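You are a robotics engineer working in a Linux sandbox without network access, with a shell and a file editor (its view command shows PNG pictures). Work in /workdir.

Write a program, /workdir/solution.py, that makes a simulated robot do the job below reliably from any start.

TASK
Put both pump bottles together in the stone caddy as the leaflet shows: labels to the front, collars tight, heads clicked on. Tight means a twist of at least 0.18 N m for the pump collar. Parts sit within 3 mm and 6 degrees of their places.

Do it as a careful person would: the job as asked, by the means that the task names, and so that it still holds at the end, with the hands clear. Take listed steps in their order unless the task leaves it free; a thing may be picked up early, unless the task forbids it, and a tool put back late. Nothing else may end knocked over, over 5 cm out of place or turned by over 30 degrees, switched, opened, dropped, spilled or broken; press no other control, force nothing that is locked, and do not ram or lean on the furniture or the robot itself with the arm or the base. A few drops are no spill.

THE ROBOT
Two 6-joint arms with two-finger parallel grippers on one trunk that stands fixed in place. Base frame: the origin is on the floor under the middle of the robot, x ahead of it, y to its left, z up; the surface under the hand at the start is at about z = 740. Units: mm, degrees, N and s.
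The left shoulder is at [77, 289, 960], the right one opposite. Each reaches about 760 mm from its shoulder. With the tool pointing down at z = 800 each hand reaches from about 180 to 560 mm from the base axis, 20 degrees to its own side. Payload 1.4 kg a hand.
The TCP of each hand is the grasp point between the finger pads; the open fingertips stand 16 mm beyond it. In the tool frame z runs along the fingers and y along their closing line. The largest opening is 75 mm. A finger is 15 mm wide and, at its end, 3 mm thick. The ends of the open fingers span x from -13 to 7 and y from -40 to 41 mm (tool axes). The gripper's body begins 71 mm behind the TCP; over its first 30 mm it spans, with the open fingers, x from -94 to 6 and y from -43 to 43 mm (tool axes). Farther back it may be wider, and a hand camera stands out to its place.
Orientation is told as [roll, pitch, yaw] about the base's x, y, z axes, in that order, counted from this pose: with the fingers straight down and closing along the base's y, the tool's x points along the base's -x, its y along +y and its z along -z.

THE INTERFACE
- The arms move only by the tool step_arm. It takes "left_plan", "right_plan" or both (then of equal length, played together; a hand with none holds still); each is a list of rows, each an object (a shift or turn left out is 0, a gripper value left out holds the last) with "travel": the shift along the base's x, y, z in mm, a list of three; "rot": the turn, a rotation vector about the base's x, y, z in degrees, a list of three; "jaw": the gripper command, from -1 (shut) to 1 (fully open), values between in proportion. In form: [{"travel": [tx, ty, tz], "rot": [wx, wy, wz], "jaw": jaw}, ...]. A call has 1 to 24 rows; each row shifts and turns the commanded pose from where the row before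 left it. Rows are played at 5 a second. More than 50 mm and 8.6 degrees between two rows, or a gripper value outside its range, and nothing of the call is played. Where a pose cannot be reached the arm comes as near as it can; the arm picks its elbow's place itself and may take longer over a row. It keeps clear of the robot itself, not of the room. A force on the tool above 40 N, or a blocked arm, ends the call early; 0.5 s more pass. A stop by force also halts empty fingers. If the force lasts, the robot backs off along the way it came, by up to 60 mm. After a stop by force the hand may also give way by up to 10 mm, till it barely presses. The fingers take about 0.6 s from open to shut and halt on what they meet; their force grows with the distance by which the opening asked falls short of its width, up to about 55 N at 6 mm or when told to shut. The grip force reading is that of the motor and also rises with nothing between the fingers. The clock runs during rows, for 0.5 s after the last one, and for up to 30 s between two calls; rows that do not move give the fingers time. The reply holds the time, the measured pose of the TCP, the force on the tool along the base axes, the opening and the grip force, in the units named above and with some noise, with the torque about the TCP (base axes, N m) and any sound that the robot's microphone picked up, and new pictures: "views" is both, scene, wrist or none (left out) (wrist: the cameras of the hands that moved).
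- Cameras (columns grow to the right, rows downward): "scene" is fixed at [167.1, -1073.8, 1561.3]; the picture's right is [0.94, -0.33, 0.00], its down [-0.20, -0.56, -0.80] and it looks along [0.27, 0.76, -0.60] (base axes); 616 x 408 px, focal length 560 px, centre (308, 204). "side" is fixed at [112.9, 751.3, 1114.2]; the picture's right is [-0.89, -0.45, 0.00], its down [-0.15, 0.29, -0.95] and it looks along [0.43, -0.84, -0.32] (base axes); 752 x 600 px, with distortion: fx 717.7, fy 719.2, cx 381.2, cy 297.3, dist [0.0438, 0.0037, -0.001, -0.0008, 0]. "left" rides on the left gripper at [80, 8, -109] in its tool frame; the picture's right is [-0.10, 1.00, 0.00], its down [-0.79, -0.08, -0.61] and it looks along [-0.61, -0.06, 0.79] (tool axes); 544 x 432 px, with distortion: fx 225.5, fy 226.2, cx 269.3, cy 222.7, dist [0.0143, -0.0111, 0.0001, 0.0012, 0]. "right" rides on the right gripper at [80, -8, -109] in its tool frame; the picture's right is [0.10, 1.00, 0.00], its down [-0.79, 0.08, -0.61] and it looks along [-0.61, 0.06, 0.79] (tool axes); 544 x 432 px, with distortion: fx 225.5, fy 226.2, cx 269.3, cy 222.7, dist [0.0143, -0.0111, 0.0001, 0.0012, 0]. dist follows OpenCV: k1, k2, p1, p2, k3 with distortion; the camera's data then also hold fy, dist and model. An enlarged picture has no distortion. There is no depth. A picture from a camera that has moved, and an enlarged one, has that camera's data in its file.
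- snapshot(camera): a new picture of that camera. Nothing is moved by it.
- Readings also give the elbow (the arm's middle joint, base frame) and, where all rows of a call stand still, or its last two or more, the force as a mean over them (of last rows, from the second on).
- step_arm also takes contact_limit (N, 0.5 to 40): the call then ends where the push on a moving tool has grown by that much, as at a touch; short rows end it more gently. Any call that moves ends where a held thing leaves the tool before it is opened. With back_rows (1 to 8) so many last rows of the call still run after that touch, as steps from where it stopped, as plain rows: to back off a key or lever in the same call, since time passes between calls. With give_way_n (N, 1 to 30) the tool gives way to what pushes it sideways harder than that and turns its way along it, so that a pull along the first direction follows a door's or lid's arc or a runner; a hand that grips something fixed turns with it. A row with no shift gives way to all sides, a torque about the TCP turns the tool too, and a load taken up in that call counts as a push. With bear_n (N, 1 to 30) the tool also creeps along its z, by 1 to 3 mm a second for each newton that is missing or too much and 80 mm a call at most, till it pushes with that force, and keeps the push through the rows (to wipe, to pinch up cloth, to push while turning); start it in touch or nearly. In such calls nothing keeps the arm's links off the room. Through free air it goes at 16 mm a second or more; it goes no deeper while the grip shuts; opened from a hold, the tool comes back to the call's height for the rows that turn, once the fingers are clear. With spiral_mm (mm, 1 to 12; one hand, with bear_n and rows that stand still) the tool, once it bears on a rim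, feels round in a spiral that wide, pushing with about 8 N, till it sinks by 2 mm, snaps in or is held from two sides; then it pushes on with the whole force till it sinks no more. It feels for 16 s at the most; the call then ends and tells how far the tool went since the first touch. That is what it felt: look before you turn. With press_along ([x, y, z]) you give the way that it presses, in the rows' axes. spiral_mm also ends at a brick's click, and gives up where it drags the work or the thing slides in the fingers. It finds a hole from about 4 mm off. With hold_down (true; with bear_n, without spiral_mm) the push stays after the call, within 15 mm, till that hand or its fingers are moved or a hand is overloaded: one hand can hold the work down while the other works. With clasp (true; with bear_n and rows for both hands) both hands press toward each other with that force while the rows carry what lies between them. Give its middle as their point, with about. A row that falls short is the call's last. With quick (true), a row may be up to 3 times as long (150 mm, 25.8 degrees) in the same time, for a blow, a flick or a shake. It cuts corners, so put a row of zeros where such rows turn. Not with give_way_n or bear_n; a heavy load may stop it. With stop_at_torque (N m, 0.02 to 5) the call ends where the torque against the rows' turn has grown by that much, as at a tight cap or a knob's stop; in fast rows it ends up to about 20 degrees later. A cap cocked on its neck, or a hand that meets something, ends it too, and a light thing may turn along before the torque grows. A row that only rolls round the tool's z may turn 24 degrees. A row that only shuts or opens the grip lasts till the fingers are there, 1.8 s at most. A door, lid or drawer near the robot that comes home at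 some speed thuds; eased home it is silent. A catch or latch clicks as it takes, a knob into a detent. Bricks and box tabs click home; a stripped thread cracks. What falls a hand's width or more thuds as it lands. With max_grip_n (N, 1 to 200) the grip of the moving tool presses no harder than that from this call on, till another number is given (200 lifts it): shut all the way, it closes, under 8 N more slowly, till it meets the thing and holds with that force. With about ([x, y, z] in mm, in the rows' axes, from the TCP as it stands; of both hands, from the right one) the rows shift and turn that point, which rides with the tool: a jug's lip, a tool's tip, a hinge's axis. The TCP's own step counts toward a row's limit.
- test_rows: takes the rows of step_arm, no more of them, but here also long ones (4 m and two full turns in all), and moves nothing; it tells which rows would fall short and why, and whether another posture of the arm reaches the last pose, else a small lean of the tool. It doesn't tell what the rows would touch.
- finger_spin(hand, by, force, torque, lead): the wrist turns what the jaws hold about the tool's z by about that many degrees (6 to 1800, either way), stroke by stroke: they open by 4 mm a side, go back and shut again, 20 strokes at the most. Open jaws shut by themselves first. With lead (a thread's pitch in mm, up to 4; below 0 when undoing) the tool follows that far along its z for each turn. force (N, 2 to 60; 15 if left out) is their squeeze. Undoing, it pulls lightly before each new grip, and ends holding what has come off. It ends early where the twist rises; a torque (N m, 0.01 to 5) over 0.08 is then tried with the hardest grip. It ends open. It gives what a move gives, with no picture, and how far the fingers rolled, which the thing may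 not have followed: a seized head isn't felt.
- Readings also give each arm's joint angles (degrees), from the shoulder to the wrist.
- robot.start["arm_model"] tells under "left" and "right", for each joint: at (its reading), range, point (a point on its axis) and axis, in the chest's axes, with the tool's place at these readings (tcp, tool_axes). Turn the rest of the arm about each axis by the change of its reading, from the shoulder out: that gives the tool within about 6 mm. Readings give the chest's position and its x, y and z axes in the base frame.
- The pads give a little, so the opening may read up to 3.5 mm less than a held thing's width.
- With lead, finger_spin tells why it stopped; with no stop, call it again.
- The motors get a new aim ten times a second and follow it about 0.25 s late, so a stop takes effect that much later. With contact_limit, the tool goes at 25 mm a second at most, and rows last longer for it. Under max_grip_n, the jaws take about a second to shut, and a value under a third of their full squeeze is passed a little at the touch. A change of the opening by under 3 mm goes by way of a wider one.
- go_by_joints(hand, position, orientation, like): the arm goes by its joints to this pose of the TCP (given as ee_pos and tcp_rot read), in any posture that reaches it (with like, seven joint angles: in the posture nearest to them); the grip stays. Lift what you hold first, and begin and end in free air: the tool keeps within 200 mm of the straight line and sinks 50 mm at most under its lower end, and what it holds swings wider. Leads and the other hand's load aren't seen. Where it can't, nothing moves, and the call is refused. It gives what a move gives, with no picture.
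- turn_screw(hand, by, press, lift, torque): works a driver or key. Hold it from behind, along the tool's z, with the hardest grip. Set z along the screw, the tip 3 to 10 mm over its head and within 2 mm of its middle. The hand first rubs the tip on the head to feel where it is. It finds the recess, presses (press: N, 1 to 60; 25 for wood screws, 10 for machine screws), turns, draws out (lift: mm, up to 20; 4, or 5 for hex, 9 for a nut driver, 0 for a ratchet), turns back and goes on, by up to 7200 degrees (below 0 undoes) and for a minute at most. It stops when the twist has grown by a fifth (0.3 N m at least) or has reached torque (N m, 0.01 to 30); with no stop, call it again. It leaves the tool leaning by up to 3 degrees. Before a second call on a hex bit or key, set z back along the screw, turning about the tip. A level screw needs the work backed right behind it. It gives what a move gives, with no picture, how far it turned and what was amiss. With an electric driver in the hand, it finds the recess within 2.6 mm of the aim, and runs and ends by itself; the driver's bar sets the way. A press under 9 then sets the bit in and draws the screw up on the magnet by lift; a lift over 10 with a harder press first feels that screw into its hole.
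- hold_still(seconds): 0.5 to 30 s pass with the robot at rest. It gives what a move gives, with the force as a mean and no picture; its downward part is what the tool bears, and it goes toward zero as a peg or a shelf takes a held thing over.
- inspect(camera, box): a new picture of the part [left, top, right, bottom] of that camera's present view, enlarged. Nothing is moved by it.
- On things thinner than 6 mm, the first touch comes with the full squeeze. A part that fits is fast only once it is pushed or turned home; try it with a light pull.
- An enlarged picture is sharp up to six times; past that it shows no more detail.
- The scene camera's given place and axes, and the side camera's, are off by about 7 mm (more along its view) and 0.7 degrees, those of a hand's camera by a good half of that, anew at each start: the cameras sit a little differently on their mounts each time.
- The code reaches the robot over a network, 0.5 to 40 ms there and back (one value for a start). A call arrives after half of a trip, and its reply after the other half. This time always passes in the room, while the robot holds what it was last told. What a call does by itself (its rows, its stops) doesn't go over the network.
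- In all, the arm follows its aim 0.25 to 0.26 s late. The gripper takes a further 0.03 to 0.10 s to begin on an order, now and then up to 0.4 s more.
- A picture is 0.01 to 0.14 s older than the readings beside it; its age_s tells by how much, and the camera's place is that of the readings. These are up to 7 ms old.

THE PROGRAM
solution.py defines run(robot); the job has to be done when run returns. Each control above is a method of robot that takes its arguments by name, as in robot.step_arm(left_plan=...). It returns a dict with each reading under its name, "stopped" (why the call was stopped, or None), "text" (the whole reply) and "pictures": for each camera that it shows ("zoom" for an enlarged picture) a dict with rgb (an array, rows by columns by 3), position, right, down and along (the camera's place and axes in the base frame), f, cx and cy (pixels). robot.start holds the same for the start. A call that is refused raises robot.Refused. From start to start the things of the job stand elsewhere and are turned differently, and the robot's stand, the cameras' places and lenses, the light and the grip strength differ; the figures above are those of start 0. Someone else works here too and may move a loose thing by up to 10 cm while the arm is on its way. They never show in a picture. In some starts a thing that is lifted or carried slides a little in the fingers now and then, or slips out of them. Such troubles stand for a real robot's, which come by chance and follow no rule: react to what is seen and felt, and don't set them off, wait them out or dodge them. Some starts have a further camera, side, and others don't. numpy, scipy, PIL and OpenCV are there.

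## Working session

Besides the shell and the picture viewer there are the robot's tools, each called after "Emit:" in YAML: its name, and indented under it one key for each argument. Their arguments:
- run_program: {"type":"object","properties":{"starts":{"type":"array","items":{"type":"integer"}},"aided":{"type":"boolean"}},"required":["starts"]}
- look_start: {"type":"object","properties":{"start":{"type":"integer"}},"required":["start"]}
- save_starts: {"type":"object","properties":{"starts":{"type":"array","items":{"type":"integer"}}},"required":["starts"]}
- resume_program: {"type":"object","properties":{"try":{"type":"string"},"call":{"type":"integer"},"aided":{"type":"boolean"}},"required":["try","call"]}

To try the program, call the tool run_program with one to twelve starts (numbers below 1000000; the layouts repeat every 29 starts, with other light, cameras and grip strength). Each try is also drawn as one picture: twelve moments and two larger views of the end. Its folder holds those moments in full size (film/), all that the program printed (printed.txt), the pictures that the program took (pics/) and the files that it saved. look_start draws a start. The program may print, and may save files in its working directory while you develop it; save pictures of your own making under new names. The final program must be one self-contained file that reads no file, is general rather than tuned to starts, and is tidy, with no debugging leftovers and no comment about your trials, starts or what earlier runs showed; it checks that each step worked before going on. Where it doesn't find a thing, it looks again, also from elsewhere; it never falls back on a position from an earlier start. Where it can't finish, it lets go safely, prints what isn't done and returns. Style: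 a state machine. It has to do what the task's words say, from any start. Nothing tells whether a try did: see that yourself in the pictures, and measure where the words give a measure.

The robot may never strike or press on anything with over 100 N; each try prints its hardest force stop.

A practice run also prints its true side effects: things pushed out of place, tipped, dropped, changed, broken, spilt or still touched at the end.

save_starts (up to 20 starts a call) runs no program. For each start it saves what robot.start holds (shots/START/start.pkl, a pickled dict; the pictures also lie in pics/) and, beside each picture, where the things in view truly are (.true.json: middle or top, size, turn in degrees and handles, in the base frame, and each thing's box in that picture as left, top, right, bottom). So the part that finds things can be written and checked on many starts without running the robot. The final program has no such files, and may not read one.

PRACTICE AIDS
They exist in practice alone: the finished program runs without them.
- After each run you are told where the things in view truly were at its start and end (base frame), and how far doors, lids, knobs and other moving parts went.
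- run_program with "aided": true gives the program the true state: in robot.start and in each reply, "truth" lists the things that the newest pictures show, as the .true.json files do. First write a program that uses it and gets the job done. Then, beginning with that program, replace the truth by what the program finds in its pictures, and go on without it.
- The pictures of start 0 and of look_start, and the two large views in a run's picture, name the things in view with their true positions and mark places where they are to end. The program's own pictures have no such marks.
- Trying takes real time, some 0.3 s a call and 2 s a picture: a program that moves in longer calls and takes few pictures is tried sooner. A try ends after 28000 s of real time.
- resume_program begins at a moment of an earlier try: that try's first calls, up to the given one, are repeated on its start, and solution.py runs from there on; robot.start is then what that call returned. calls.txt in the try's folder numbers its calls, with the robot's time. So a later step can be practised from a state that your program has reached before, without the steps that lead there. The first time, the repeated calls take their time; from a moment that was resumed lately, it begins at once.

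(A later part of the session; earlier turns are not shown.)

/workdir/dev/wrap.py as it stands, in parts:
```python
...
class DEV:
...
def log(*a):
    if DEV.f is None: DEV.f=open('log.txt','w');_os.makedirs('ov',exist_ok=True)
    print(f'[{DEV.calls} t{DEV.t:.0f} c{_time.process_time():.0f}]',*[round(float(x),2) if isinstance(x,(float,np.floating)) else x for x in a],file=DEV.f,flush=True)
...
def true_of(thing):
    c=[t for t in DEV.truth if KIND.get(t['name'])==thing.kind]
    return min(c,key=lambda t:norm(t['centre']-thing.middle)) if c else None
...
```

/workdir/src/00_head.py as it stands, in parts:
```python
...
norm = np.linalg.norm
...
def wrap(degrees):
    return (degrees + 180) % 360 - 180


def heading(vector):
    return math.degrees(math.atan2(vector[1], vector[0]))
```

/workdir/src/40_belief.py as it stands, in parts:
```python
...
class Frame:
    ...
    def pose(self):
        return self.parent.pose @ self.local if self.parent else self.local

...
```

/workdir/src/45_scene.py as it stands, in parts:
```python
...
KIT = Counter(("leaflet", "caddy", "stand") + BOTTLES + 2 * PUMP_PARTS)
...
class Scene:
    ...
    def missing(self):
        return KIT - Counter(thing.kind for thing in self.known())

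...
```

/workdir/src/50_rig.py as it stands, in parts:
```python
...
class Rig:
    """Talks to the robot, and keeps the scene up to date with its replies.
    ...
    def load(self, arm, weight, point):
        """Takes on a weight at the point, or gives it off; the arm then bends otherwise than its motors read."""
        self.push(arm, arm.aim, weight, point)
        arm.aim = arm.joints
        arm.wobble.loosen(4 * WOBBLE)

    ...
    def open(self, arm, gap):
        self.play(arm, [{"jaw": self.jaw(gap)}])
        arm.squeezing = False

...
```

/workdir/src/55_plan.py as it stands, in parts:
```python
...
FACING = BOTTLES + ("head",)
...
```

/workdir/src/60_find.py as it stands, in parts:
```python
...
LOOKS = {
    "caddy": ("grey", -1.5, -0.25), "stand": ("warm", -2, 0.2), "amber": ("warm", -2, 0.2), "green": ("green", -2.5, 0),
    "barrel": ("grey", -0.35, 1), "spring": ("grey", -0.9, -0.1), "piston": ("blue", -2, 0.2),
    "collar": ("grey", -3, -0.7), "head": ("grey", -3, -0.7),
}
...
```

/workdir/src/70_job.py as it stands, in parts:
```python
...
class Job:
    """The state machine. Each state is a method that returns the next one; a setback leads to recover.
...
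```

View /workdir/runs/053_start4049/film.png

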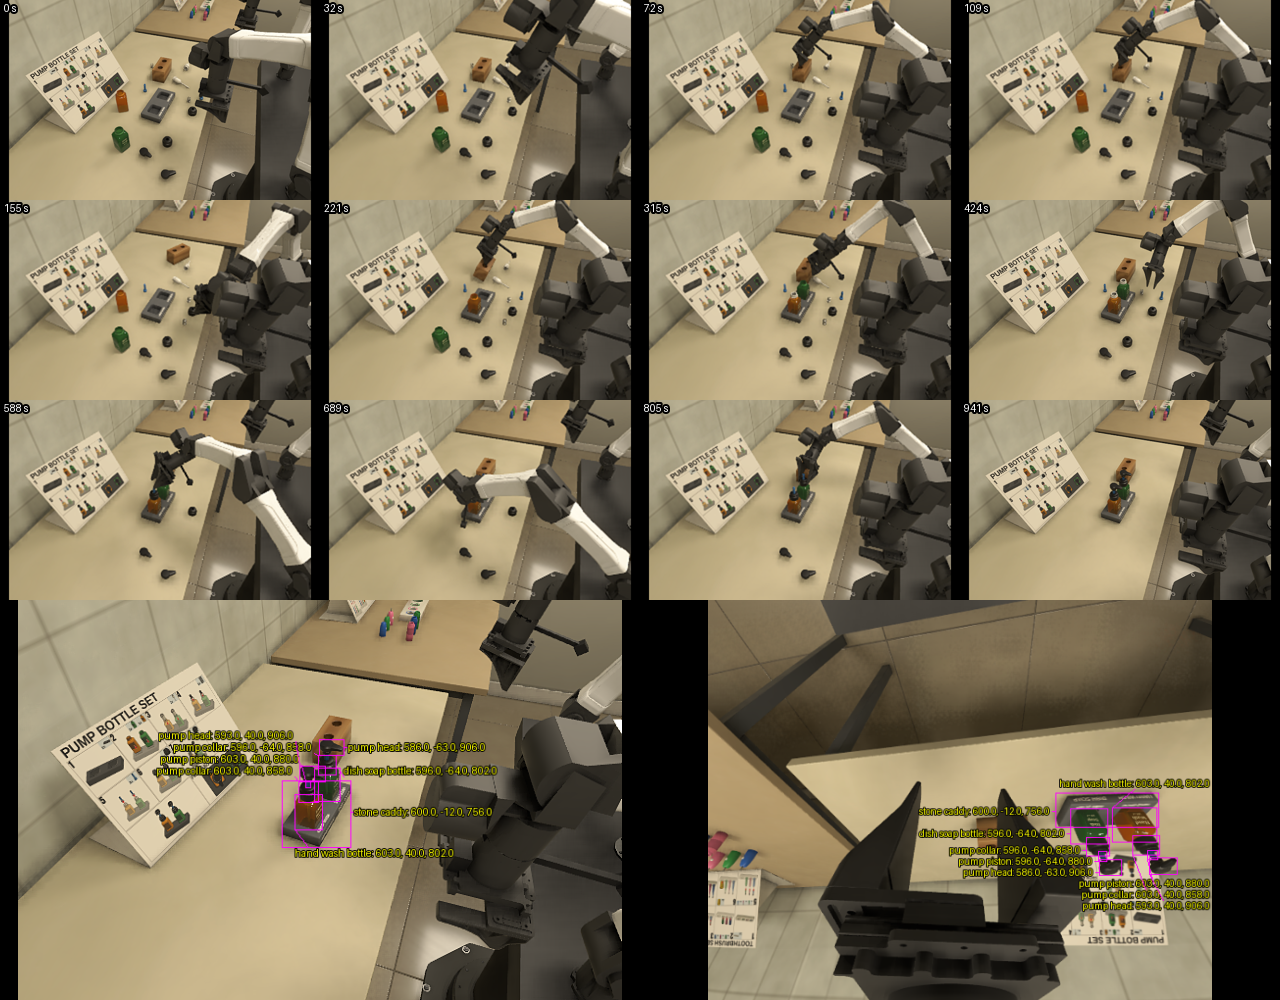

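```bash
cd /workdir; mkdir -p old/v14 && cp src/*.py old/v14/; cat dev/B; cat dev/build.py; ls dev; cat dev/debug.py 2>/dev/null | head -130
```

```text
#!/bin/bash
cd /workdir; python dev/build.py dev/wrap.py dev/state.py dev/trace.py "$@"
#!/usr/bin/env python3
"""build.py [extra dev files...]  -> solution.py (no args: the clean final program)"""
import glob,sys
s=''.join(open(f).read() for f in sorted(glob.glob('/workdir/src/*.py'))).rstrip('\n')+'\n'
for f in sys.argv[1:]: s+='\n\n'+(open(f).read() if f.endswith('.py') else f)+'\n'
compile(s,'solution.py','exec');open('/workdir/solution.py','w').write(s);print(len(s.splitlines()),'lines')
B
L
R
aid.py
build.py
errs.py
fake.py
fault.py
faults.json
layouts.py
ld.py
lg.py
lib.py
lint.py
mon.sh
mont.py
ov.sh
ovs.py
params.json
params.py
shapefit.py
springs.py
state.py
sub.py
t.py
t1.py
top.py
trace.py
truecam.py
truecam2.py
wrap.py
yaw.py
```

```bash
cd /workdir; cat dev/wrap.py dev/state.py; sed -n 1,40p dev/trace.py; python - <<'E'
import glob,json
f=sorted(glob.glob('/workdir/shots/*/pics/*.true.json'))[0]
print(f); print(json.dumps(json.load(open(f)))[:900])
E
```

```text
import os as _os, time as _time, pickle as _pickle
np.set_printoptions(precision=1,suppress=True,linewidth=220)
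class DEV:
    f=None;n=0;calls=0;truth={};t=0;pics=True;raw=False
def log(*a):
    if DEV.f is None: DEV.f=open('log.txt','w');_os.makedirs('ov',exist_ok=True)
    print(f'[{DEV.calls} t{DEV.t:.0f} c{_time.process_time():.0f}]',*[round(float(x),2) if isinstance(x,(float,np.floating)) else x for x in a],file=DEV.f,flush=True)
KIND={'stone caddy':'caddy','hand wash bottle':'amber','dish soap bottle':'green','pump barrel':'barrel','pump spring':'spring','pump piston':'piston','pump collar':'collar','pump head':'head','pump stand':'stand'}
class Spy:
    def __init__(s,robot): s._r=robot;s.start=robot.start;s.Refused=robot.Refused;DEV.truth=robot.start.get('truth') or []
    def __getattr__(s,name):
        def call(**kw):
            r=getattr(s._r,name)(**kw);DEV.calls+=1;DEV.t=r.get('time',DEV.t);DEV.last=r
            if r.get('pictures'): DEV.truth=r.get('truth') or []
            if name=='step_arm':
                h='left' if 'left_plan' in kw else 'right';rows=kw[h+'_plan']
                extra=[l for l in r['text'].splitlines() if not l.startswith(('left_','right_','time','chest'))]
                log('   ',h,len(rows),'rows',np.sum([x.get('travel',[0,0,0]) for x in rows],0),{k:v for k,v in kw.items() if 'plan' not in k} or '','->',np.array(r[h+'_ee_pos']),'F',np.array(r[h+'_contact_force']),'T',r[h+'_ft_torque'],'gap',r[h+'_finger_gap'],r[h+'_grasp_force'],'STOP '+str(r['stopped']) if r['stopped'] else '',' | '.join(extra)[:400])
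            return r
        return call
def true_of(thing):
    c=[t for t in DEV.truth if KIND.get(t['name'])==thing.kind]
    return min(c,key=lambda t:norm(t['centre']-thing.middle)) if c else None
def centre_of(thing):
    p=apply(thing.pose,thing.shape.points);return thing.middle
def tell(thing):
    t=true_of(thing);T=thing.pose
    return f"{thing.kind} at {thing.middle} tilt {angle(T[:3,2],UP):.1f} yaw {heading(T[:3,0]):.1f}"+(f" TRUE d={thing.middle-t['centre']} tilt {t.get('tilt')} yaw {t['yaw']}" if t else '')
def overlay(picture,fit,label,coil=False):
    im=(fit.picture.smooth.clip(0,255).astype(np.uint8) if coil else picture.rgb)[...,::-1].copy()
    t=fit.trace;found=getattr(fit,'found',None)
    if found is None or len(found)!=len(t.pixels): found=np.zeros(len(t.pixels),bool)
    for x,o,f in zip(t.pixels,t.outer,found): cv2.circle(im,tuple(int(v) for v in np.round(x)),1,((0,255,0) if o else (255,255,0)) if f else ((0,0,255) if o else (255,0,255)),-1)
    cv2.putText(im,label,(3,18),0,.6,(0,255,255),2);return im
_fit=Eyes.fit
def _devfit(self,picture,frame,shape,hidden):
    fit=_fit(self,picture,frame,shape,hidden);DEV.n+=1;kind=getattr(frame,'kind','fingers')
    label=f'{DEV.n} {picture.camera.name} {kind} m{fit.match:.2f} s{fit.share:.2f} x{fit.surprise:.0f}'
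    if DEV.pics: log('  fit',label,'step',fit.step,f'scale {fit.scale:.1f}');cv2.imwrite(f'ov/{DEV.n:03d}.jpg',overlay(picture,fit,label),[1,88])
    ab=fit.absorb
    def absorb():
        ab()
        if kind!='fingers': log('      ',tell(frame))
    fit.absorb=absorb
    return fit
Eyes.fit=_devfit
def _names():
    g=globals();d={k:v for k,v in g.items() if isinstance(v,type) and v.__module__==Belief.__module__}
    d.update({'shape:'+k:v for k,v in SHAPES.items()});return d
def dump_state(obj,path):
    ids={id(v):k for k,v in _names().items()}
    class P(_pickle.Pickler):
        def persistent_id(s,o):
            if isinstance(o,Spy): return 'robot'
            if isinstance(o,dict) and 'pictures' in o: return 'reply'
            return ids.get(id(o))
    P(open(path,'wb')).dump(obj)
def load_state(path,robot=None):
    d=_names();d['robot']=robot;d['reply']=robot and robot.start
    class U(_pickle.Unpickler):
        def persistent_load(s,k): return d[k]
    return U(open(path,'rb')).load()
def resume(path,robot):
    job=load_state('/workdir/runs/'+path,Spy(robot))
    if 'left_ee_pos' in robot.start:
        for a in job.scene.arms: a.follow(a.reading(robot.start));a.aim=a.joints;a.gap=robot.start[a.name+'_finger_gap']
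    return job
def truths(*words):
    return ' '.join(f"{t['name'].split()[-1]} {[int(v) for v in t['centre']]} z{[int(v) for v in t.get('foot_top_z',[])]} y{t['yaw']:.0f} t{t.get('tilt')};" for t in DEV.last.get('truth',[]) if any(w in t['name'] for w in words) and (t['centre'][2]>780 or 'caddy' in t['name']))
def _traced(name):
    f=getattr(Job,name)
    def g(self,*a):
        if name!='take_stock': log('==',name)
        if name in('choose','insert','tighten','recover','press','grasp'): _os.makedirs('st',exist_ok=True);dump_state(self,f'st/{DEV.calls}_{name}.pkl')
        try: r=f(self,*a)
        except Exception as e: log('SETBACK',name,str(e)[:200]);raise
        if r and r.__name__ in('approach',) or name=='carry' and r.__name__=='carry':
            m=self.move
            if m.goal is not None: log('MOVE',m.thing.kind,self.side,m.arm.name,'hold',HOLDS[m.thing.kind].index(m.hold),'cost',m.cost,'final',m.final,'lean',angle(m.grip[:3,2],-UP)*np.sign(-m.grip[2,0]),'from',m.thing.middle.round(),'to',m.goal[:2,3].round(),'pick',m.arm.joints_for(m.thing.pose@m.grip).round())
        if name in('confirm','tighten'): t=self.stacks[self.side][-1];log('SEAT',t.kind,unscrew(t.local),'tilt',angle(t.local[:3,2],UP),t in self.fast)
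        if name in('survey','search','recover') and not self.views: log('KNOWN',dict(self.scene.missing()),*[f'{t.kind[:3]}{t.middle[:2].astype(int)}t{t.trust}'+('?' if len(t.fronts)>1 else '') for t in self.scene.known() if not t.parent])
        return r
    g.__name__=name;setattr(Job,name,g)
for _n in 'begin take_stock peer survey search choose approach grasp carry set_down insert press confirm tighten recover review finish'.split(): _traced(_n)
_guesses=Finder.guesses
def _g(self,picture,wide,tone,blob,*a):
    r=_guesses(self,picture,wide,tone,blob,*a);log('  blob',wide.camera.name,tone,wide.on_level(np.argwhere(blob).mean(0)[::-1],750)[:2].round(),blob.sum(),[(x.kind,int(x.value),int(angle(x.placed[:3,2],UP))) for x in r]);return r
Finder.guesses=_g
_sight=Eyes.sight
def _s(self,picture,thing):
    r=_sight(self,picture,thing)
    if r and thing.kind in BOTTLES and thing.parent in self.scene.pockets.values():
        v=[Finder.is_lettered(self,picture,thing,t) for t in (0,90,180,270)]
        if v!=[None]*4: log('  LETTERS',thing.kind,picture.camera.name,str(v),'WRONG' if v[0] is False or any(v[1:]) else '')
    return r
Eyes.sight=_s
def run(robot):
    import traceback
    job=Job(Spy(robot))
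    try: job.run()
    except Exception: log(traceback.format_exc());print(traceback.format_exc()[-300:])
/workdir/shots/0/pics/000_left.true.json
{"time_s": 0.0, "things": [{"name": "stone caddy", "centre": [503.0, -45.0, 756.0], "size": [200.0, 96.0, 32.0], "yaw": -111.0, "tilt": 0, "foot_top_z": [740.0, 772.0], "box": [134, 201, 256, 262]}, {"name": "hand wash bottle", "centre": [620.0, 161.0, 794.0], "size": [50.0, 50.0, 108.0], "yaw": -94.0, "tilt": 0, "foot_top_z": [740.0, 848.0], "box": [298, 246, 331, 296]}, {"name": "pump barrel", "centre": [330.0, -395.0, 751.0], "size": [32.0, 32.0, 106.0], "yaw": -19.0, "tilt": 84, "foot_top_z": [727.0, 776.0]}, {"name": "pump spring", "centre": [547.0, -380.0, 753.0], "size": [17.0, 17.0, 26.0], "yaw": 36.0, "tilt": 0, "foot_top_z": [740.0, 766.0], "box": [44, 262, 61, 276]}, {"name": "pump piston", "centre": [497.0, -222.0, 764.0], "size": [19.0, 19.0, 48.0], "yaw": 51.0, "tilt": 0, "foot_top_z": [740.0, 788.0], "box": [96, 235, 117, 258]}, {"name": "dish soap bottle", "centre": [575.
```

```bash
cd /workdir; cat > dev/survey.py <<'E'
_ALL={}
_picture=Rig.picture
def _p(self,*a,**k):
    r=_picture(self,*a,**k)
    for t in DEV.truth: _ALL[(t['name'],round(t['centre'][0]/8),round(t['centre'][1]/8))]=t
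    return r
Rig.picture=_p
def _stop(self):
    DEV.truth=list(_ALL.values());out=[]
    known=self.scene.known(*LOOKS)
    pairs=[(t,true_of(t)) for t in known]
    ds=np.array([(t.middle-u['centre'])[:2] for t,u in pairs if u]);mid=np.median(ds,0)
    for t,u in pairs:
        if not u: continue
        d=norm((t.middle-u['centre'])[:2]-mid);y=wrap(heading(t.pose[:3,X])-u['yaw'])
        if d>9 or (t.kind in FACING+('caddy',) and abs(y)>6): out.append(f'{t.kind} t{t.trust} off {d:.0f} yaw {y:.0f}')
    extra=Counter(t.kind for t in known)-KIT
    line=f'SURVEY calls {DEV.calls} missing {dict(self.scene.missing())} extra {dict(extra)} {out} first {self.move.thing.kind} {self.move.cost:.1f}'
    log(line);print(line)
_stop.__name__='approach';Job.approach=_stop
E
dev/B dev/survey.py
```

```text
2887 lines
```

Emit:
run_program:
  starts: [6000,6001,6002,6003,6004,6005,6006,6007,6008,6009,6010,6011]
  aided: true

```text
start 6000: the program ran to its end; ended at 38 s after 62 calls; force stops 0; side effects: none; picture: runs/054_start6000/film.png
truly, at the start (base frame, mm): stone caddy middle [462.0, 7.0, 756.0], turned -80.0 degrees; hand wash bottle middle [608.0, 123.0, 794.0], turned -111.0 degrees; pump barrel middle [389.0, -190.0, 752.0], turned -138.0 degrees; pump spring middle [462.0, -244.0, 753.0], turned 149.0 degrees; pump piston middle [507.0, -158.0, 764.0], turned -43.0 degrees; dish soap bottle middle [527.0, 344.0, 794.0], turned -124.0 degrees; pump barrel middle [576.0, -74.0, 752.0], turned 178.0 degrees; pump spring middle [654.0, -293.0, 753.0], turned -133.0 degrees; pump piston middle [518.0, -366.0, 764.0], turned -76.0 degrees; pump collar middle [336.0, 132.0, 755.0], turned -121.0 degrees; pump head middle [372.0,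 344.0, 752.0], turned -90.0 degrees; pump collar middle [383.0, 226.0, 755.0], turned -116.0 degrees; pump head middle [497.0, 435.0, 752.0], turned -63.0 degrees; pump stand middle [572.0, -215.0, 778.0], turned -90.0 degrees
truly, at the end (base frame, mm): stone caddy middle [462.0, 7.0, 756.0], turned -80.0 degrees; hand wash bottle middle [608.0, 123.0, 794.0], turned -111.0 degrees; pump barrel middle [389.0, -190.0, 752.0], turned -138.0 degrees; pump spring middle [462.0, -244.0, 753.0], turned 149.0 degrees; pump piston middle [507.0, -158.0, 764.0], turned -43.0 degrees; dish soap bottle middle [527.0, 344.0, 794.0], turned -124.0 degrees; pump barrel middle [576.0, -74.0, 752.0], turned 178.0 degrees; pump spring middle [654.0, -293.0, 753.0], turned -133.0 degrees; pump piston middle [518.0, -366.0, 764.0], turned -76.0 degrees; pump collar middle [336.0, 132.0, 755.0], turned -121.0 degrees; pump head middle [372.0, 344.0, 752.0], turned -90.0 degrees; pump collar middle [383.0, 226.0, 755.0], turned -116.0 degrees; pump head middle [497.0, 435.0, 752.0], turned -63.0 degrees; pump stand middle [572.0, -215.0, 778.0], turned -90.0 degrees
SURVEY calls 62 missing {} extra {} [] first green 0.1

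start 6001: the program ran to its end; ended at 44 s after 69 calls; force stops 0; side effects: none; picture: runs/054_start6001/film.png
truly, at the start (base frame, mm): stone caddy middle [468.0, -22.0, 756.0], turned 90.0 degrees; hand wash bottle middle [591.0, 236.0, 794.0], turned -80.0 degrees; pump barrel middle [674.0, -185.0, 752.0], turned 134.0 degrees; pump spring middle [459.0, -156.0, 753.0], turned -171.0 degrees; pump piston middle [572.0, 19.0, 764.0], turned 31.0 degrees; dish soap bottle middle [701.0, 224.0, 794.0], turned -90.0 degrees; pump barrel middle [509.0, -451.0, 752.0], turned -118.0 degrees; pump spring middle [326.0, -303.0, 753.0], turned 80.0 degrees; pump piston middle [653.0, -311.0, 764.0], turned 162.0 degrees; pump collar middle [477.0, 189.0, 755.0], turned -112.0 degrees; pump head middle [390.0, 295.0, 752.0], turned -80.0 degrees; pump collar middle [361.0, 151.0, 755.0], turned -75.0 degrees; pump head middle [421.0, 424.0, 752.0], turned 3.0 degrees; pump stand middle [572.0, -215.0, 778.0], turned -90.0 degrees
truly, at the end (base frame, mm): stone caddy middle [468.0, -22.0, 756.0], turned 90.0 degrees; hand wash bottle middle [591.0, 236.0, 794.0], turned -80.0 degrees; pump barrel middle [674.0, -185.0, 752.0], turned 134.0 degrees; pump spring middle [459.0, -156.0, 753.0], turned -171.0 degrees; pump piston middle [572.0, 19.0, 764.0], turned 31.0 degrees; dish soap bottle middle [701.0, 224.0, 794.0], turned -90.0 degrees; pump barrel middle [509.0, -451.0, 752.0], turned -118.0 degrees; pump spring middle [326.0, -303.0, 753.0], turned 80.0 degrees; pump piston middle [653.0, -311.0, 764.0], turned 162.0 degrees; pump collar middle [477.0, 189.0, 755.0], turned -112.0 degrees; pump head middle [390.0, 295.0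, 752.0], turned -80.0 degrees; pump collar middle [361.0, 151.0, 755.0], turned -75.0 degrees; pump head middle [421.0, 424.0, 752.0], turned 3.0 degrees; pump stand middle [572.0, -215.0, 778.0], turned -90.0 degrees
SURVEY calls 69 missing {} extra {} [] first stand 10.6

start 6002: the program ran to its end; ended at 45 s after 74 calls; force stops 0; side effects: none; picture: runs/054_start6002/film.png
truly, at the start (base frame, mm): stone caddy middle [510.0, -114.0, 756.0], turned -76.0 degrees; hand wash bottle middle [594.0, 79.0, 794.0], turned -79.0 degrees; pump barrel middle [331.0, -572.0, 752.0], turned 2.0 degrees; pump spring middle [347.0, -86.0, 753.0], turned -77.0 degrees; pump piston middle [616.0, -215.0, 764.0], turned 11.0 degrees; dish soap bottle middle [529.0, 167.0, 794.0], turned -108.0 degrees; pump barrel middle [346.0, -222.0, 752.0], turned 156.0 degrees; pump spring middle [399.0, -381.0, 753.0], turned -9.0 degrees; pump piston middle [762.0, -388.0, 764.0], turned -152.0 degrees; pump collar middle [319.0, -8.0, 755.0], turned -88.0 degrees; pump head middle [426.0, 143.0, 752.0], turned -118.0 degrees; pump collar middle [328.0, 94.0, 755.0], turned 61.0 degrees; pump head middle [401.0, 268.0, 752.0], turned -63.0 degrees; pump stand middle [572.0, -365.0, 778.0], turned -90.0 degrees
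truly, at the end (base frame, mm): stone caddy middle [510.0, -114.0, 756.0], turned -76.0 degrees; hand wash bottle middle [594.0, 79.0, 794.0], turned -79.0 degrees; pump barrel middle [331.0, -572.0, 752.0], turned 2.0 degrees; pump spring middle [347.0, -86.0, 753.0], turned -77.0 degrees; pump piston middle [616.0, -215.0, 764.0], turned 11.0 degrees; dish soap bottle middle [529.0, 167.0, 794.0], turned -108.0 degrees; pump barrel middle [346.0, -222.0, 752.0], turned 156.0 degrees; pump spring middle [399.0, -381.0, 753.0], turned -9.0 degrees; pump piston middle [762.0, -388.0, 764.0], turned -152.0 degrees; pump collar middle [319.0, -8.0, 755.0], turned -88.0 degrees; pump head middle [426.0, 143.0, 752.0], turned -118.0 degrees; pump collar middle [328.0, 94.0, 755.0], turned 61.0 degrees; pump head middle [401.0, 268.0, 752.0], turned -63.0 degrees; pump stand middle [572.0, -365.0, 778.0], turned -90.0 degrees
SURVEY calls 74 missing {} extra {} [] first stand 11.6

start 6003: the program ran to its end; ended at 41 s after 64 calls; force stops 0; side effects: none; picture: runs/054_start6003/film.png
truly, at the start (base frame, mm): stone caddy middle [503.0, -45.0, 756.0], turned -111.0 degrees; hand wash bottle middle [620.0, 161.0, 794.0], turned -94.0 degrees; pump barrel middle [330.0, -395.0, 751.0], turned -19.0 degrees; pump spring middle [547.0, -380.0, 753.0], turned 36.0 degrees; pump piston middle [497.0, -222.0, 764.0], turned 51.0 degrees; dish soap bottle middle [575.0, 246.0, 794.0], turned -108.0 degrees; pump barrel middle [344.0, -174.0, 752.0], turned 158.0 degrees; pump spring middle [696.0, -201.0, 753.0], turned -99.0 degrees; pump piston middle [694.0, -71.0, 764.0], turned 157.0 degrees; pump collar middle [323.0, 46.0, 755.0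], turned -71.0 degrees; pump head middle [487.0, 177.0, 752.0], turned 162.0 degrees; pump collar middle [380.0, 134.0, 755.0], turned -58.0 degrees; pump head middle [388.0, 331.0, 752.0], turned -85.0 degrees; pump stand middle [572.0, -265.0, 778.0], turned -90.0 degrees
truly, at the end (base frame, mm): stone caddy middle [503.0, -45.0, 756.0], turned -111.0 degrees; hand wash bottle middle [620.0, 161.0, 794.0], turned -94.0 degrees; pump barrel middle [330.0, -395.0, 751.0], turned -19.0 degrees; pump spring middle [547.0, -380.0, 753.0], turned 36.0 degrees; pump piston middle [497.0, -222.0, 764.0], turned 51.0 degrees; dish soap bottle middle [575.0, 246.0, 794.0], turned -108.0 degrees; pump barrel middle [344.0, -174.0, 752.0], turned 158.0 degrees; pump spring middle [696.0, -201.0, 753.0], turned -99.0 degrees; pump piston middle [694.0, -71.0, 764.0], turned 157.0 degrees; pump collar middle [323.0, 46.0, 755.0], turned -71.0 degrees; pump head middle [487.0, 177.0, 752.0], turned 162.0 degrees; pump collar middle [380.0, 134.0, 755.0], turned -58.0 degrees; pump head middle [388.0, 331.0, 752.0], turned -85.0 degrees; pump stand middle [572.0, -265.0, 778.0], turned -90.0 degrees
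SURVEY calls 64 missing {} extra {} [] first amber 0.1

start 6004: the program ran to its end; ended at 38 s after 62 calls; force stops 0; side effects: none; picture: runs/054_start6004/film.png
truly, at the start (base frame, mm): stone caddy middle [570.0, -203.0, 756.0], turned -25.0 degrees; hand wash bottle middle [532.0, 21.0, 794.0], turned -113.0 degrees; pump barrel middle [714.0, -546.0, 752.0], turned 27.0 degrees; pump spring middle [499.0, -538.0, 753.0], turned 172.0 degrees; pump piston middle [401.0, -444.0, 764.0], turned -16.0 degrees; dish soap bottle middle [558.0, 150.0, 794.0], turned -90.0 degrees; pump barrel middle [394.0, -223.0, 752.0], turned -24.0 degrees; pump spring middle [397.0, -572.0, 753.0], turned -63.0 degrees; pump piston middle [567.0, -642.0, 764.0], turned 4.0 degrees; pump collar middle [416.0, -25.0, 755.0], turned -73.0 degrees; pump head middle [453.0, 141.0, 752.0], turned -102.0 degrees; pump collar middle [454.0, 72.0, 755.0], turned -74.0 degrees; pump head middle [562.0, 219.0, 752.0], turned -74.0 degrees; pump stand middle [622.0, -415.0, 778.0], turned -90.0 degrees
truly, at the end (base frame, mm): stone caddy middle [570.0, -203.0, 756.0], turned -25.0 degrees; hand wash bottle middle [532.0, 21.0, 794.0], turned -113.0 degrees; pump barrel middle [714.0, -546.0, 752.0], turned 27.0 degrees; pump spring middle [499.0, -538.0, 753.0], turned 172.0 degrees; pump piston middle [401.0, -444.0, 764.0], turned -16.0 degrees; dish soap bottle middle [558.0, 150.0, 794.0], turned -90.0 degrees; pump barrel middle [394.0, -223.0, 752.0], turned -24.0 degrees; pump spring middle [397.0, -572.0, 753.0], turned -63.0 degrees; pump piston middle [567.0, -642.0, 764.0], turned 4.0 degrees; pump collar middle [416.0, -25.0,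 755.0], turned -73.0 degrees; pump head middle [453.0, 141.0, 752.0], turned -102.0 degrees; pump collar middle [454.0, 72.0, 755.0], turned -74.0 degrees; pump head middle [562.0, 219.0, 752.0], turned -74.0 degrees
SURVEY calls 62 missing {} extra {} [] first stand 15.5

start 6005: the program ran to its end; ended at 38 s after 60 calls; force stops 0; side effects: none; picture: runs/054_start6005/film.png
truly, at the start (base frame, mm): stone caddy middle [521.0, -40.0, 756.0], turned -95.0 degrees; hand wash bottle middle [498.0, 114.0, 794.0], turned -58.0 degrees; pump barrel middle [509.0, -424.0, 752.0], turned 115.0 degrees; pump spring middle [317.0, -153.0, 753.0], turned -68.0 degrees; pump piston middle [499.0, -198.0, 764.0], turned -121.0 degrees; dish soap bottle middle [645.0, 193.0, 794.0], turned -63.0 degrees; pump barrel middle [394.0, -159.0, 751.0], turned -14.0 degrees; pump spring middle [617.0, 3.0, 753.0], turned 69.0 degrees; pump piston middle [671.0, -201.0, 764.0], turned -8.0 degrees; pump collar middle [321.0, 49.0, 755.0], turned -84.0 degrees; pump head middle [410.0, 271.0, 752.0], turned 163.0 degrees; pump collar middle [349.0, 183.0, 755.0], turned -100.0 degrees; pump head middle [537.0, 350.0, 752.0], turned -55.0 degrees; pump stand middle [572.0, -265.0, 778.0], turned -90.0 degrees
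truly, at the end (base frame, mm): stone caddy middle [521.0, -40.0, 756.0], turned -95.0 degrees; hand wash bottle middle [498.0, 114.0, 794.0], turned -58.0 degrees; pump barrel middle [509.0, -424.0, 752.0], turned 115.0 degrees; pump spring middle [317.0, -153.0, 753.0], turned -68.0 degrees; pump piston middle [499.0, -198.0, 764.0], turned -121.0 degrees; dish soap bottle middle [645.0, 193.0, 794.0], turned -63.0 degrees; pump barrel middle [394.0, -159.0, 751.0], turned -14.0 degrees; pump spring middle [617.0, 3.0, 753.0], turned 69.0 degrees; pump piston middle [671.0, -201.0, 764.0], turned -8.0 degrees; pump collar middle [321.0, 49.0, 755.0], turned -84.0 degrees; pump head middle [410.0, 271.0, 752.0], turned 163.0 degrees; pump collar middle [349.0, 183.0, 755.0], turned -100.0 degrees; pump head middle [537.0, 350.0, 752.0], turned -55.0 degrees; pump stand middle [572.0, -265.0, 778.0], turned -90.0 degrees
SURVEY calls 60 missing {} extra {} [] first amber 0.1

start 6006: the program ran to its end; ended at 38 s after 61 calls; force stops 0; side effects: none; picture: runs/054_start6006/film.png
truly, at the start (base frame, mm): stone caddy middle [436.0, -164.0, 756.0], turned -100.0 degrees; hand wash bottle middle [540.0, 73.0, 794.0], turned -48.0 degrees; pump barrel middle [704.0, -369.0, 752.0], turned 164.0 degrees; pump spring middle [398.0, -343.0, 753.0], turned 76.0 degrees; pump piston middle [556.0, -578.0, 764.0], turned 12.0 degrees; dish soap bottle middle [583.0, 197.0, 794.0], turned -106.0 degrees; pump barrel middle [354.0, -462.0, 751.0], turned 18.0 degrees; pump spring middle [291.0, -450.0, 753.0], turned -45.0 degrees; pump piston middle [348.0, -345.0, 764.0], turned -124.0 degrees; pump collar middle [398.0, -10.0,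 755.0], turned -117.0 degrees; pump head middle [327.0, 97.0, 752.0], turned -51.0 degrees; pump collar middle [422.0, 69.0, 755.0], turned -59.0 degrees; pump head middle [350.0, 211.0, 752.0], turned -81.0 degrees; pump stand middle [572.0, -365.0, 778.0], turned -90.0 degrees
truly, at the end (base frame, mm): stone caddy middle [436.0, -164.0, 756.0], turned -100.0 degrees; hand wash bottle middle [540.0, 73.0, 794.0], turned -48.0 degrees; pump barrel middle [704.0, -369.0, 752.0], turned 164.0 degrees; pump spring middle [398.0, -343.0, 753.0], turned 76.0 degrees; pump piston middle [556.0, -578.0, 764.0], turned 12.0 degrees; dish soap bottle middle [583.0, 197.0, 794.0], turned -106.0 degrees; pump barrel middle [354.0, -462.0, 751.0], turned 18.0 degrees; pump spring middle [291.0, -450.0, 753.0], turned -45.0 degrees; pump piston middle [348.0, -345.0, 764.0], turned -124.0 degrees; pump collar middle [398.0, -10.0, 755.0], turned -117.0 degrees; pump head middle [327.0, 97.0, 752.0], turned -51.0 degrees; pump collar middle [422.0, 69.0, 755.0], turned -59.0 degrees; pump head middle [350.0, 211.0, 752.0], turned -81.0 degrees; pump stand middle [572.0, -365.0, 778.0], turned -90.0 degrees
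SURVEY calls 61 missing {} extra {} [] first barrel 8.6

start 6007: the program ran to its end; ended at 90 s after 89 calls; force stops 0; side effects: none; picture: runs/054_start6007/film.png
truly, at the start (base frame, mm): stone caddy middle [581.0, 34.0, 756.0], turned 9.0 degrees; hand wash bottle middle [604.0, 161.0, 794.0], turned -51.0 degrees; pump barrel middle [346.0, -279.0, 753.0], turned -69.0 degrees; pump spring middle [446.0, -7.0, 753.0], turned 123.0 degrees; pump piston middle [569.0, -388.0, 764.0], turned -22.0 degrees; dish soap bottle middle [664.0, 295.0, 794.0], turned -113.0 degrees; pump barrel middle [574.0, -148.0, 752.0], turned -34.0 degrees; pump spring middle [398.0, 11.0, 753.0], turned 81.0 degrees; pump piston middle [414.0, -152.0, 764.0], turned -177.0 degrees; pump collar middle [488.0, 213.0, 755.0], turned 12.0 degrees; pump head middle [546.0, 296.0, 752.0], turned -126.0 degrees; pump collar middle [407.0, 152.0, 755.0], turned -14.0 degrees; pump head middle [425.0, 356.0, 752.0], turned -111.0 degrees; pump stand middle [622.0, -215.0, 778.0], turned -90.0 degrees
truly, at the end (base frame, mm): stone caddy middle [581.0, 34.0, 756.0], turned 9.0 degrees; hand wash bottle middle [604.0, 161.0, 794.0], turned -51.0 degrees; pump barrel middle [346.0, -279.0, 753.0], turned -69.0 degrees; pump spring middle [446.0, -7.0, 753.0], turned 123.0 degrees; pump piston middle [569.0, -388.0, 764.0], turned -22.0 degrees; dish soap bottle middle [664.0, 295.0, 794.0], turned -113.0 degrees; pump barrel middle [574.0, -148.0, 752.0], turned -34.0 degrees; pump spring middle [398.0, 11.0, 753.0], turned 81.0 degrees; pump piston middle [414.0, -152.0, 764.0], turned -177.0 degrees; pump collar middle [488.0, 213.0, 755.0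], turned 12.0 degrees; pump head middle [546.0, 296.0, 752.0], turned -126.0 degrees; pump collar middle [407.0, 152.0, 755.0], turned -14.0 degrees; pump head middle [425.0, 356.0, 752.0], turned -111.0 degrees; leaflet middle [854.0, 125.0, 873.0], turned -86.0 degrees; pump stand middle [622.0, -215.0, 778.0], turned -90.0 degrees
SURVEY calls 89 missing {'barrel': 1} extra {'caddy': 1} ['caddy t1 off 480 yaw 75'] first green 2.4

start 6008: the program ran to its end; ended at 39 s after 63 calls; force stops 0; side effects: none; picture: runs/054_start6008/film.png
truly, at the start (base frame, mm): stone caddy middle [550.0, -92.0, 756.0], turned -70.0 degrees; hand wash bottle middle [492.0, 79.0, 794.0], turned 7.0 degrees; pump barrel middle [608.0, -444.0, 752.0], turned 49.0 degrees; pump spring middle [481.0, -345.0, 753.0], turned 129.0 degrees; pump piston middle [408.0, -219.0, 764.0], turned -96.0 degrees; dish soap bottle middle [668.0, 198.0, 794.0], turned 111.0 degrees; pump barrel middle [407.0, -159.0, 752.0], turned 117.0 degrees; pump spring middle [662.0, -137.0, 753.0], turned 104.0 degrees; pump piston middle [365.0, -402.0, 764.0], turned 44.0 degrees; pump collar middle [381.0, -43.0, 755.0], turned 155.0 degrees; pump head middle [494.0, 185.0, 752.0], turned -60.0 degrees; pump collar middle [412.0, 124.0, 755.0], turned 112.0 degrees; pump head middle [447.0, 315.0, 752.0], turned -112.0 degrees; pump stand middle [622.0, -315.0, 778.0], turned -90.0 degrees
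truly, at the end (base frame, mm): stone caddy middle [550.0, -92.0, 756.0], turned -70.0 degrees; hand wash bottle middle [492.0, 79.0, 794.0], turned 7.0 degrees; pump barrel middle [608.0, -444.0, 752.0], turned 49.0 degrees; pump spring middle [481.0, -345.0, 753.0], turned 129.0 degrees; pump piston middle [408.0, -219.0, 764.0], turned -96.0 degrees; dish soap bottle middle [668.0, 198.0, 794.0], turned 111.0 degrees; pump barrel middle [407.0, -159.0, 752.0], turned 117.0 degrees; pump spring middle [662.0, -137.0, 753.0], turned 104.0 degrees; pump piston middle [365.0, -402.0, 764.0], turned 44.0 degrees; pump collar middle [381.0, -43.0, 755.0], turned 155.0 degrees; pump head middle [494.0, 185.0, 752.0], turned -60.0 degrees; pump collar middle [412.0, 124.0, 755.0], turned 112.0 degrees; pump head middle [447.0, 315.0, 752.0], turned -112.0 degrees; pump stand middle [622.0, -315.0, 778.0], turned -90.0 degrees
SURVEY calls 63 missing {} extra {} [] first spring 1.9

start 6009: the program ran to its end; ended at 40 s after 68 calls; force stops 0; side effects: none; picture: runs/054_start6009/film.png
truly, at the start (base frame, mm): stone caddy middle [490.0, -134.0, 756.0], turned -170.0 degrees; hand wash bottle middle [502.0, 54.0, 794.0], turned 103.0 degrees; pump barrel middle [791.0, -299.0, 752.0], turned 52.0 degrees; pump spring middle [519.0, -447.0, 753.0], turned -13.0 degrees; pump piston middle [414.0, -443.0, 764.0], turned -76.0 degrees; dish soap bottle middle [733.0, 151.0, 794.0], turned -107.0 degrees; pump barrel middle [417.0, -517.0, 751.0], turned 29.0 degrees; pump spring middle [404.0, 8.0, 753.0], turned 42.0 degrees; pump piston middle [655.0, -102.0, 764.0], turned 11.0 degrees; pump collar middle [431.0, 62.0, 755.0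], turned 14.0 degrees; pump head middle [590.0, 248.0, 752.0], turned -66.0 degrees; pump collar middle [522.0, 160.0, 755.0], turned -95.0 degrees; pump head middle [385.0, 243.0, 752.0], turned -106.0 degrees; pump stand middle [622.0, -315.0, 778.0], turned -90.0 degrees
truly, at the end (base frame, mm): stone caddy middle [490.0, -134.0, 756.0], turned -170.0 degrees; hand wash bottle middle [502.0, 54.0, 794.0], turned 103.0 degrees; pump barrel middle [791.0, -299.0, 752.0], turned 52.0 degrees; pump spring middle [519.0, -447.0, 753.0], turned -13.0 degrees; pump piston middle [414.0, -443.0, 764.0], turned -76.0 degrees; dish soap bottle middle [733.0, 151.0, 794.0], turned -107.0 degrees; pump barrel middle [417.0, -517.0, 751.0], turned 29.0 degrees; pump spring middle [404.0, 8.0, 753.0], turned 42.0 degrees; pump piston middle [655.0, -102.0, 764.0], turned 11.0 degrees; pump collar middle [431.0, 62.0, 755.0], turned 14.0 degrees; pump head middle [590.0, 248.0, 752.0], turned -66.0 degrees; pump collar middle [522.0, 160.0, 755.0], turned -95.0 degrees; pump head middle [385.0, 243.0, 752.0], turned -106.0 degrees; pump stand middle [622.0, -315.0, 778.0], turned -90.0 degrees
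SURVEY calls 68 missing {} extra {} [] first stand 18.2

start 6010: the program ran to its end; ended at 38 s after 62 calls; force stops 0; side effects: none; picture: runs/054_start6010/film.png
truly, at the start (base frame, mm): stone caddy middle [509.0, -169.0, 756.0], turned 80.0 degrees; hand wash bottle middle [533.0, 81.0, 794.0], turned -89.0 degrees; pump barrel middle [711.0, -344.0, 752.0], turned -10.0 degrees; pump spring middle [354.0, -362.0, 753.0], turned -109.0 degrees; pump piston middle [512.0, -520.0, 764.0], turned -93.0 degrees; dish soap bottle middle [606.0, 48.0, 794.0], turned -103.0 degrees; pump barrel middle [576.0, -526.0, 752.0], turned -9.0 degrees; pump spring middle [479.0, -329.0, 753.0], turned 130.0 degrees; pump piston middle [723.0, -219.0, 764.0], turned -164.0 degrees; pump collar middle [472.0, -8.0, 755.0], turned -40.0 degrees; pump head middle [367.0, 167.0, 752.0], turned 11.0 degrees; pump collar middle [405.0, 32.0, 755.0], turned -89.0 degrees; pump head middle [536.0, 176.0, 752.0], turned -116.0 degrees; pump stand middle [622.0, -365.0, 778.0], turned -90.0 degrees
truly, at the end (base frame, mm): stone caddy middle [509.0, -169.0, 756.0], turned 80.0 degrees; hand wash bottle middle [533.0, 81.0, 794.0], turned -89.0 degrees; pump barrel middle [711.0, -344.0, 752.0], turned -10.0 degrees; pump spring middle [354.0, -362.0, 753.0], turned -109.0 degrees; pump piston middle [512.0, -520.0, 764.0], turned -93.0 degrees; dish soap bottle middle [606.0, 48.0, 794.0], turned -103.0 degrees; pump barrel middle [576.0, -526.0, 752.0], turned -9.0 degrees; pump spring middle [479.0, -329.0, 753.0], turned 130.0 degrees; pump piston middle [723.0, -219.0, 764.0], turned -164.0 degrees; pump collar middle [472.0, -8.0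, 755.0], turned -40.0 degrees; pump head middle [367.0, 167.0, 752.0], turned 11.0 degrees; pump collar middle [405.0, 32.0, 755.0], turned -89.0 degrees; pump head middle [536.0, 176.0, 752.0], turned -116.0 degrees; pump stand middle [622.0, -365.0, 778.0], turned -90.0 degrees
SURVEY calls 62 missing {} extra {} [] first stand 14.9

start 6011: the program ran to its end; ended at 40 s after 64 calls; force stops 0; side effects: none; picture: runs/054_start6011/film.png
truly, at the start (base frame, mm): stone caddy middle [466.0, -25.0, 756.0], turned 172.0 degrees; hand wash bottle middle [521.0, 123.0, 794.0], turned -59.0 degrees; pump barrel middle [443.0, -374.0, 751.0], turned 57.0 degrees; pump spring middle [451.0, -182.0, 753.0], turned 83.0 degrees; pump piston middle [575.0, -158.0, 764.0], turned 86.0 degrees; dish soap bottle middle [572.0, 242.0, 794.0], turned -110.0 degrees; pump barrel middle [335.0, -335.0, 751.0], turned 152.0 degrees; pump spring middle [507.0, -165.0, 753.0], turned -143.0 degrees; pump piston middle [317.0, -227.0, 764.0], turned -19.0 degrees; pump collar middle [333.0, 92.0, 755.0], turned -64.0 degrees; pump head middle [430.0, 216.0, 752.0], turned 120.0 degrees; pump collar middle [343.0, 170.0, 755.0], turned -59.0 degrees; pump head middle [344.0, 331.0, 752.0], turned -123.0 degrees; pump stand middle [572.0, -265.0, 778.0], turned -90.0 degrees
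truly, at the end (base frame, mm): stone caddy middle [466.0, -25.0, 756.0], turned 172.0 degrees; hand wash bottle middle [521.0, 123.0, 794.0], turned -59.0 degrees; pump barrel middle [443.0, -374.0, 751.0], turned 57.0 degrees; pump spring middle [451.0, -182.0, 753.0], turned 83.0 degrees; pump piston middle [575.0, -158.0, 764.0], turned 86.0 degrees; dish soap bottle middle [572.0, 242.0, 794.0], turned -110.0 degrees; pump barrel middle [335.0, -335.0, 751.0], turned 152.0 degrees; pump spring middle [507.0, -165.0, 753.0], turned -143.0 degrees; pump piston middle [317.0, -227.0, 764.0], turned -19.0 degrees; pump collar middle [333.0, 92.0, 755.0], turned -64.0 degrees; pump head middle [430.0, 216.0, 752.0], turned 120.0 degrees; pump collar middle [343.0, 170.0, 755.0], turned -59.0 degrees; pump head middle [344.0, 331.0, 752.0], turned -123.0 degrees; pump stand middle [572.0, -265.0, 778.0], turned -90.0 degrees
SURVEY calls 64 missing {} extra {} [] first amber 0.2
```

```bash
cd /workdir; L=runs/054_start6007/log.txt; grep KNOWN $L | sed -n '1p;$p'; grep -n -E "caddy|barrel|== " $L | grep -v KNOWN | cut -c1-150 | head -70
```

```text
[60 t37 c30] KNOWN {'barrel': 1} lea[900 124]t3 cad[581  31]t3 gre[664 293]t3 amb[604 158]t3 col[488 210]t3 col[407 149]t3 hea[425 353]t3 hea[546 293]t3 sta[ 623 -217]t3 bar[ 574 -151]t3 pis[ 414 -154]t3 pis[ 570 -391]t3 spr[398   7]t3 spr[446  -9]t3
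[89 t90 c35] KNOWN {'barrel': 1} lea[900 124]t3 cad[581  32]t3 gre[664 294]t3 amb[604 159]t3 col[487 211]t3 col[407 150]t3 hea[424 354]t3 hea[545 294]t3 sta[ 623 -216]t3 bar[ 574 -150]t3 pis[ 414 -153]t3 pis[ 570 -390]t3 spr[398   8]t3 spr[446  -8]t3 cad[274 401]t1?
1:[0 t0 c1] == begin
6:[5 t4 c7]   blob scene grey [585.   4.] 2071 [('caddy', 12233, 0), ('collar', 1464, 0)]
7:[5 t4 c7]   fit 3 scene caddy m0.90 s0.97 x1 step [-2.   2.8  2.  -0.1  0.3  0.3] scale 2.5
8:[5 t4 c7]        caddy at [586.2  19.1 755.5] tilt 0.1 yaw 9.7 TRUE d=[  5.2 -14.9  -0.5] tilt 0 yaw 9.0
22:[11 t4 c9]   blob scene grey [ 577. -155.] 182 [('barrel', 833, 83)]
29:[14 t4 c10]   blob side grey [583.  56.] 5079 [('caddy', 14133, 0), ('collar', 1455, 0), ('head', 1097, 0), ('spring', 591, 0)]
30:[14 t4 c10]   fit 10 side caddy m0.93 s1.00 x1 step [ 0.4 -0.5 -0.6  0.5  0.4  0.3] scale 2.9
31:[14 t4 c10]        caddy at [587.2  24.4 755.5] tilt 0.1 yaw 9.7 TRUE d=[ 6.2 -9.6 -0.5] tilt 0 yaw 9.0
45:[21 t4 c11]   blob side grey [ 561. -178.] 553 [('barrel', 954, 83)]
46:[21 t4 c11]   fit 17 side barrel m0.90 s1.00 x0 step [-0.1 -0.8  0.6 -0.9  0.  -0.1] scale 4.0
47:[21 t4 c11]        barrel at [ 577.6 -152.5  751.8] tilt 83.1 yaw -33.8 TRUE d=[ 3.6 -4.5 -0.2] tilt 84 yaw -34.0
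60:[25 t4 c14] == survey
62:[28 t18 c14]   blob left grey [617. -15.] 1773 [('caddy', 14630, 0), ('head', 1148, 0)]
63:[28 t18 c14]   fit 22 left caddy m1.00 s1.00 x2 step [-4.6  3.2  4.9 -1.8  0.6  1.9] scale 2.1
64:[28 t18 c14]        caddy at [584.1  30.7 755.5] tilt 0.2 yaw 9.7 TRUE d=[ 3.1 -3.3 -0.5] tilt 0 yaw 9.0
81:[36 t18 c17] == survey
95:[45 t24 c18]   fit 37 left barrel m0.96 s1.00 x2 step [ 0.7  0.4 -1.1  0.7 -0.3 -0.5] scale 2.4
96:[45 t24 c18]        barrel at [ 574.3 -152.   751.6] tilt 83.7 yaw -34.0 TRUE d=[ 0.3 -4.  -0.4] tilt 84 yaw -34.0
101:[48 t24 c22] == survey
104:[52 t32 c22]   blob right grey [554.  10.] 1816 [('caddy', 11656, 0), ('spring', 587, 0)]
105:[52 t32 c22]   fit 39 right caddy m1.00 s1.00 x3 step [ 3.8  4.6 -3.9  0.4  0.8 -0.6] scale 2.0
106:[52 t32 c22]        caddy at [581.5  30.9 755.4] tilt 0.3 yaw 9.6 TRUE d=[ 0.5 -3.1 -0.6] tilt 0 yaw 9.0
109:[54 t32 c22]   fit 41 right barrel m0.94 s1.00 x1 step [-0.2 -0.2 -0.2 -0.3 -0.  -0.1] scale 2.2
110:[54 t32 c22]        barrel at [ 574.7 -151.5  751.6] tilt 83.6 yaw -34.0 TRUE d=[ 0.7 -3.5 -0.4] tilt 84 yaw -34.0
114:[56 t32 c26] == survey
121:[60 t37 c30] == search
124:[64 t46 c30]   blob left grey [590.  47.] 14332 [('caddy', 15431, 0)]
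129:[65 t46 c31] == search
132:[67 t52 c31] == search
135:[71 t60 c32]   blob right grey [604.  41.] 28046 [('caddy', 20938, 0)]
136:[71 t60 c32]   fit 45 right caddy m1.00 s0.94 x2 step [-1.4 -0.2  3.   0.3  0.5  0.1] scale 1.6
137:[71 t60 c32]        caddy at [581.3  32.3 755.4] tilt 0.3 yaw 9.6 TRUE d=[ 0.3 -1.7 -0.6] tilt 0 yaw 9.0
139:[71 t60 c32] == search
141:[71 t60 c32] == peer
142:[71 t60 c32] == search
146:[74 t68 c32] == search
151:[78 t75 c33] == search
153:[81 t77 c34]   blob right grey [549.  39.] 4216 [('caddy', 13408, 0), ('collar', 1735, 0)]
154:[82 t77 c34]   blob right grey [303. 364.] 623 [('caddy', 3432, 0)]
155:[82 t77 c34]   fit 46 right caddy m0.64 s0.49 x1 step [-8.1 -4.   3.6 -0.  -0.5  0.1] scale 2.4
156:[82 t77 c34]        caddy at [274.8 402.  755.5] tilt 0.1 yaw 84.3 TRUE d=[-306.2  368.    -0.5] tilt 0 yaw 9.0
160:[84 t77 c35] == search
164:[87 t86 c35] == search
166:[87 t86 c35] == peer
167:[87 t86 c35] == search
170:[89 t90 c35] == choose
172:[89 t90 c38] SURVEY calls 89 missing {'barrel': 1} extra {'caddy': 1} ['caddy t1 off 480 yaw 75'] first green 2.4
```

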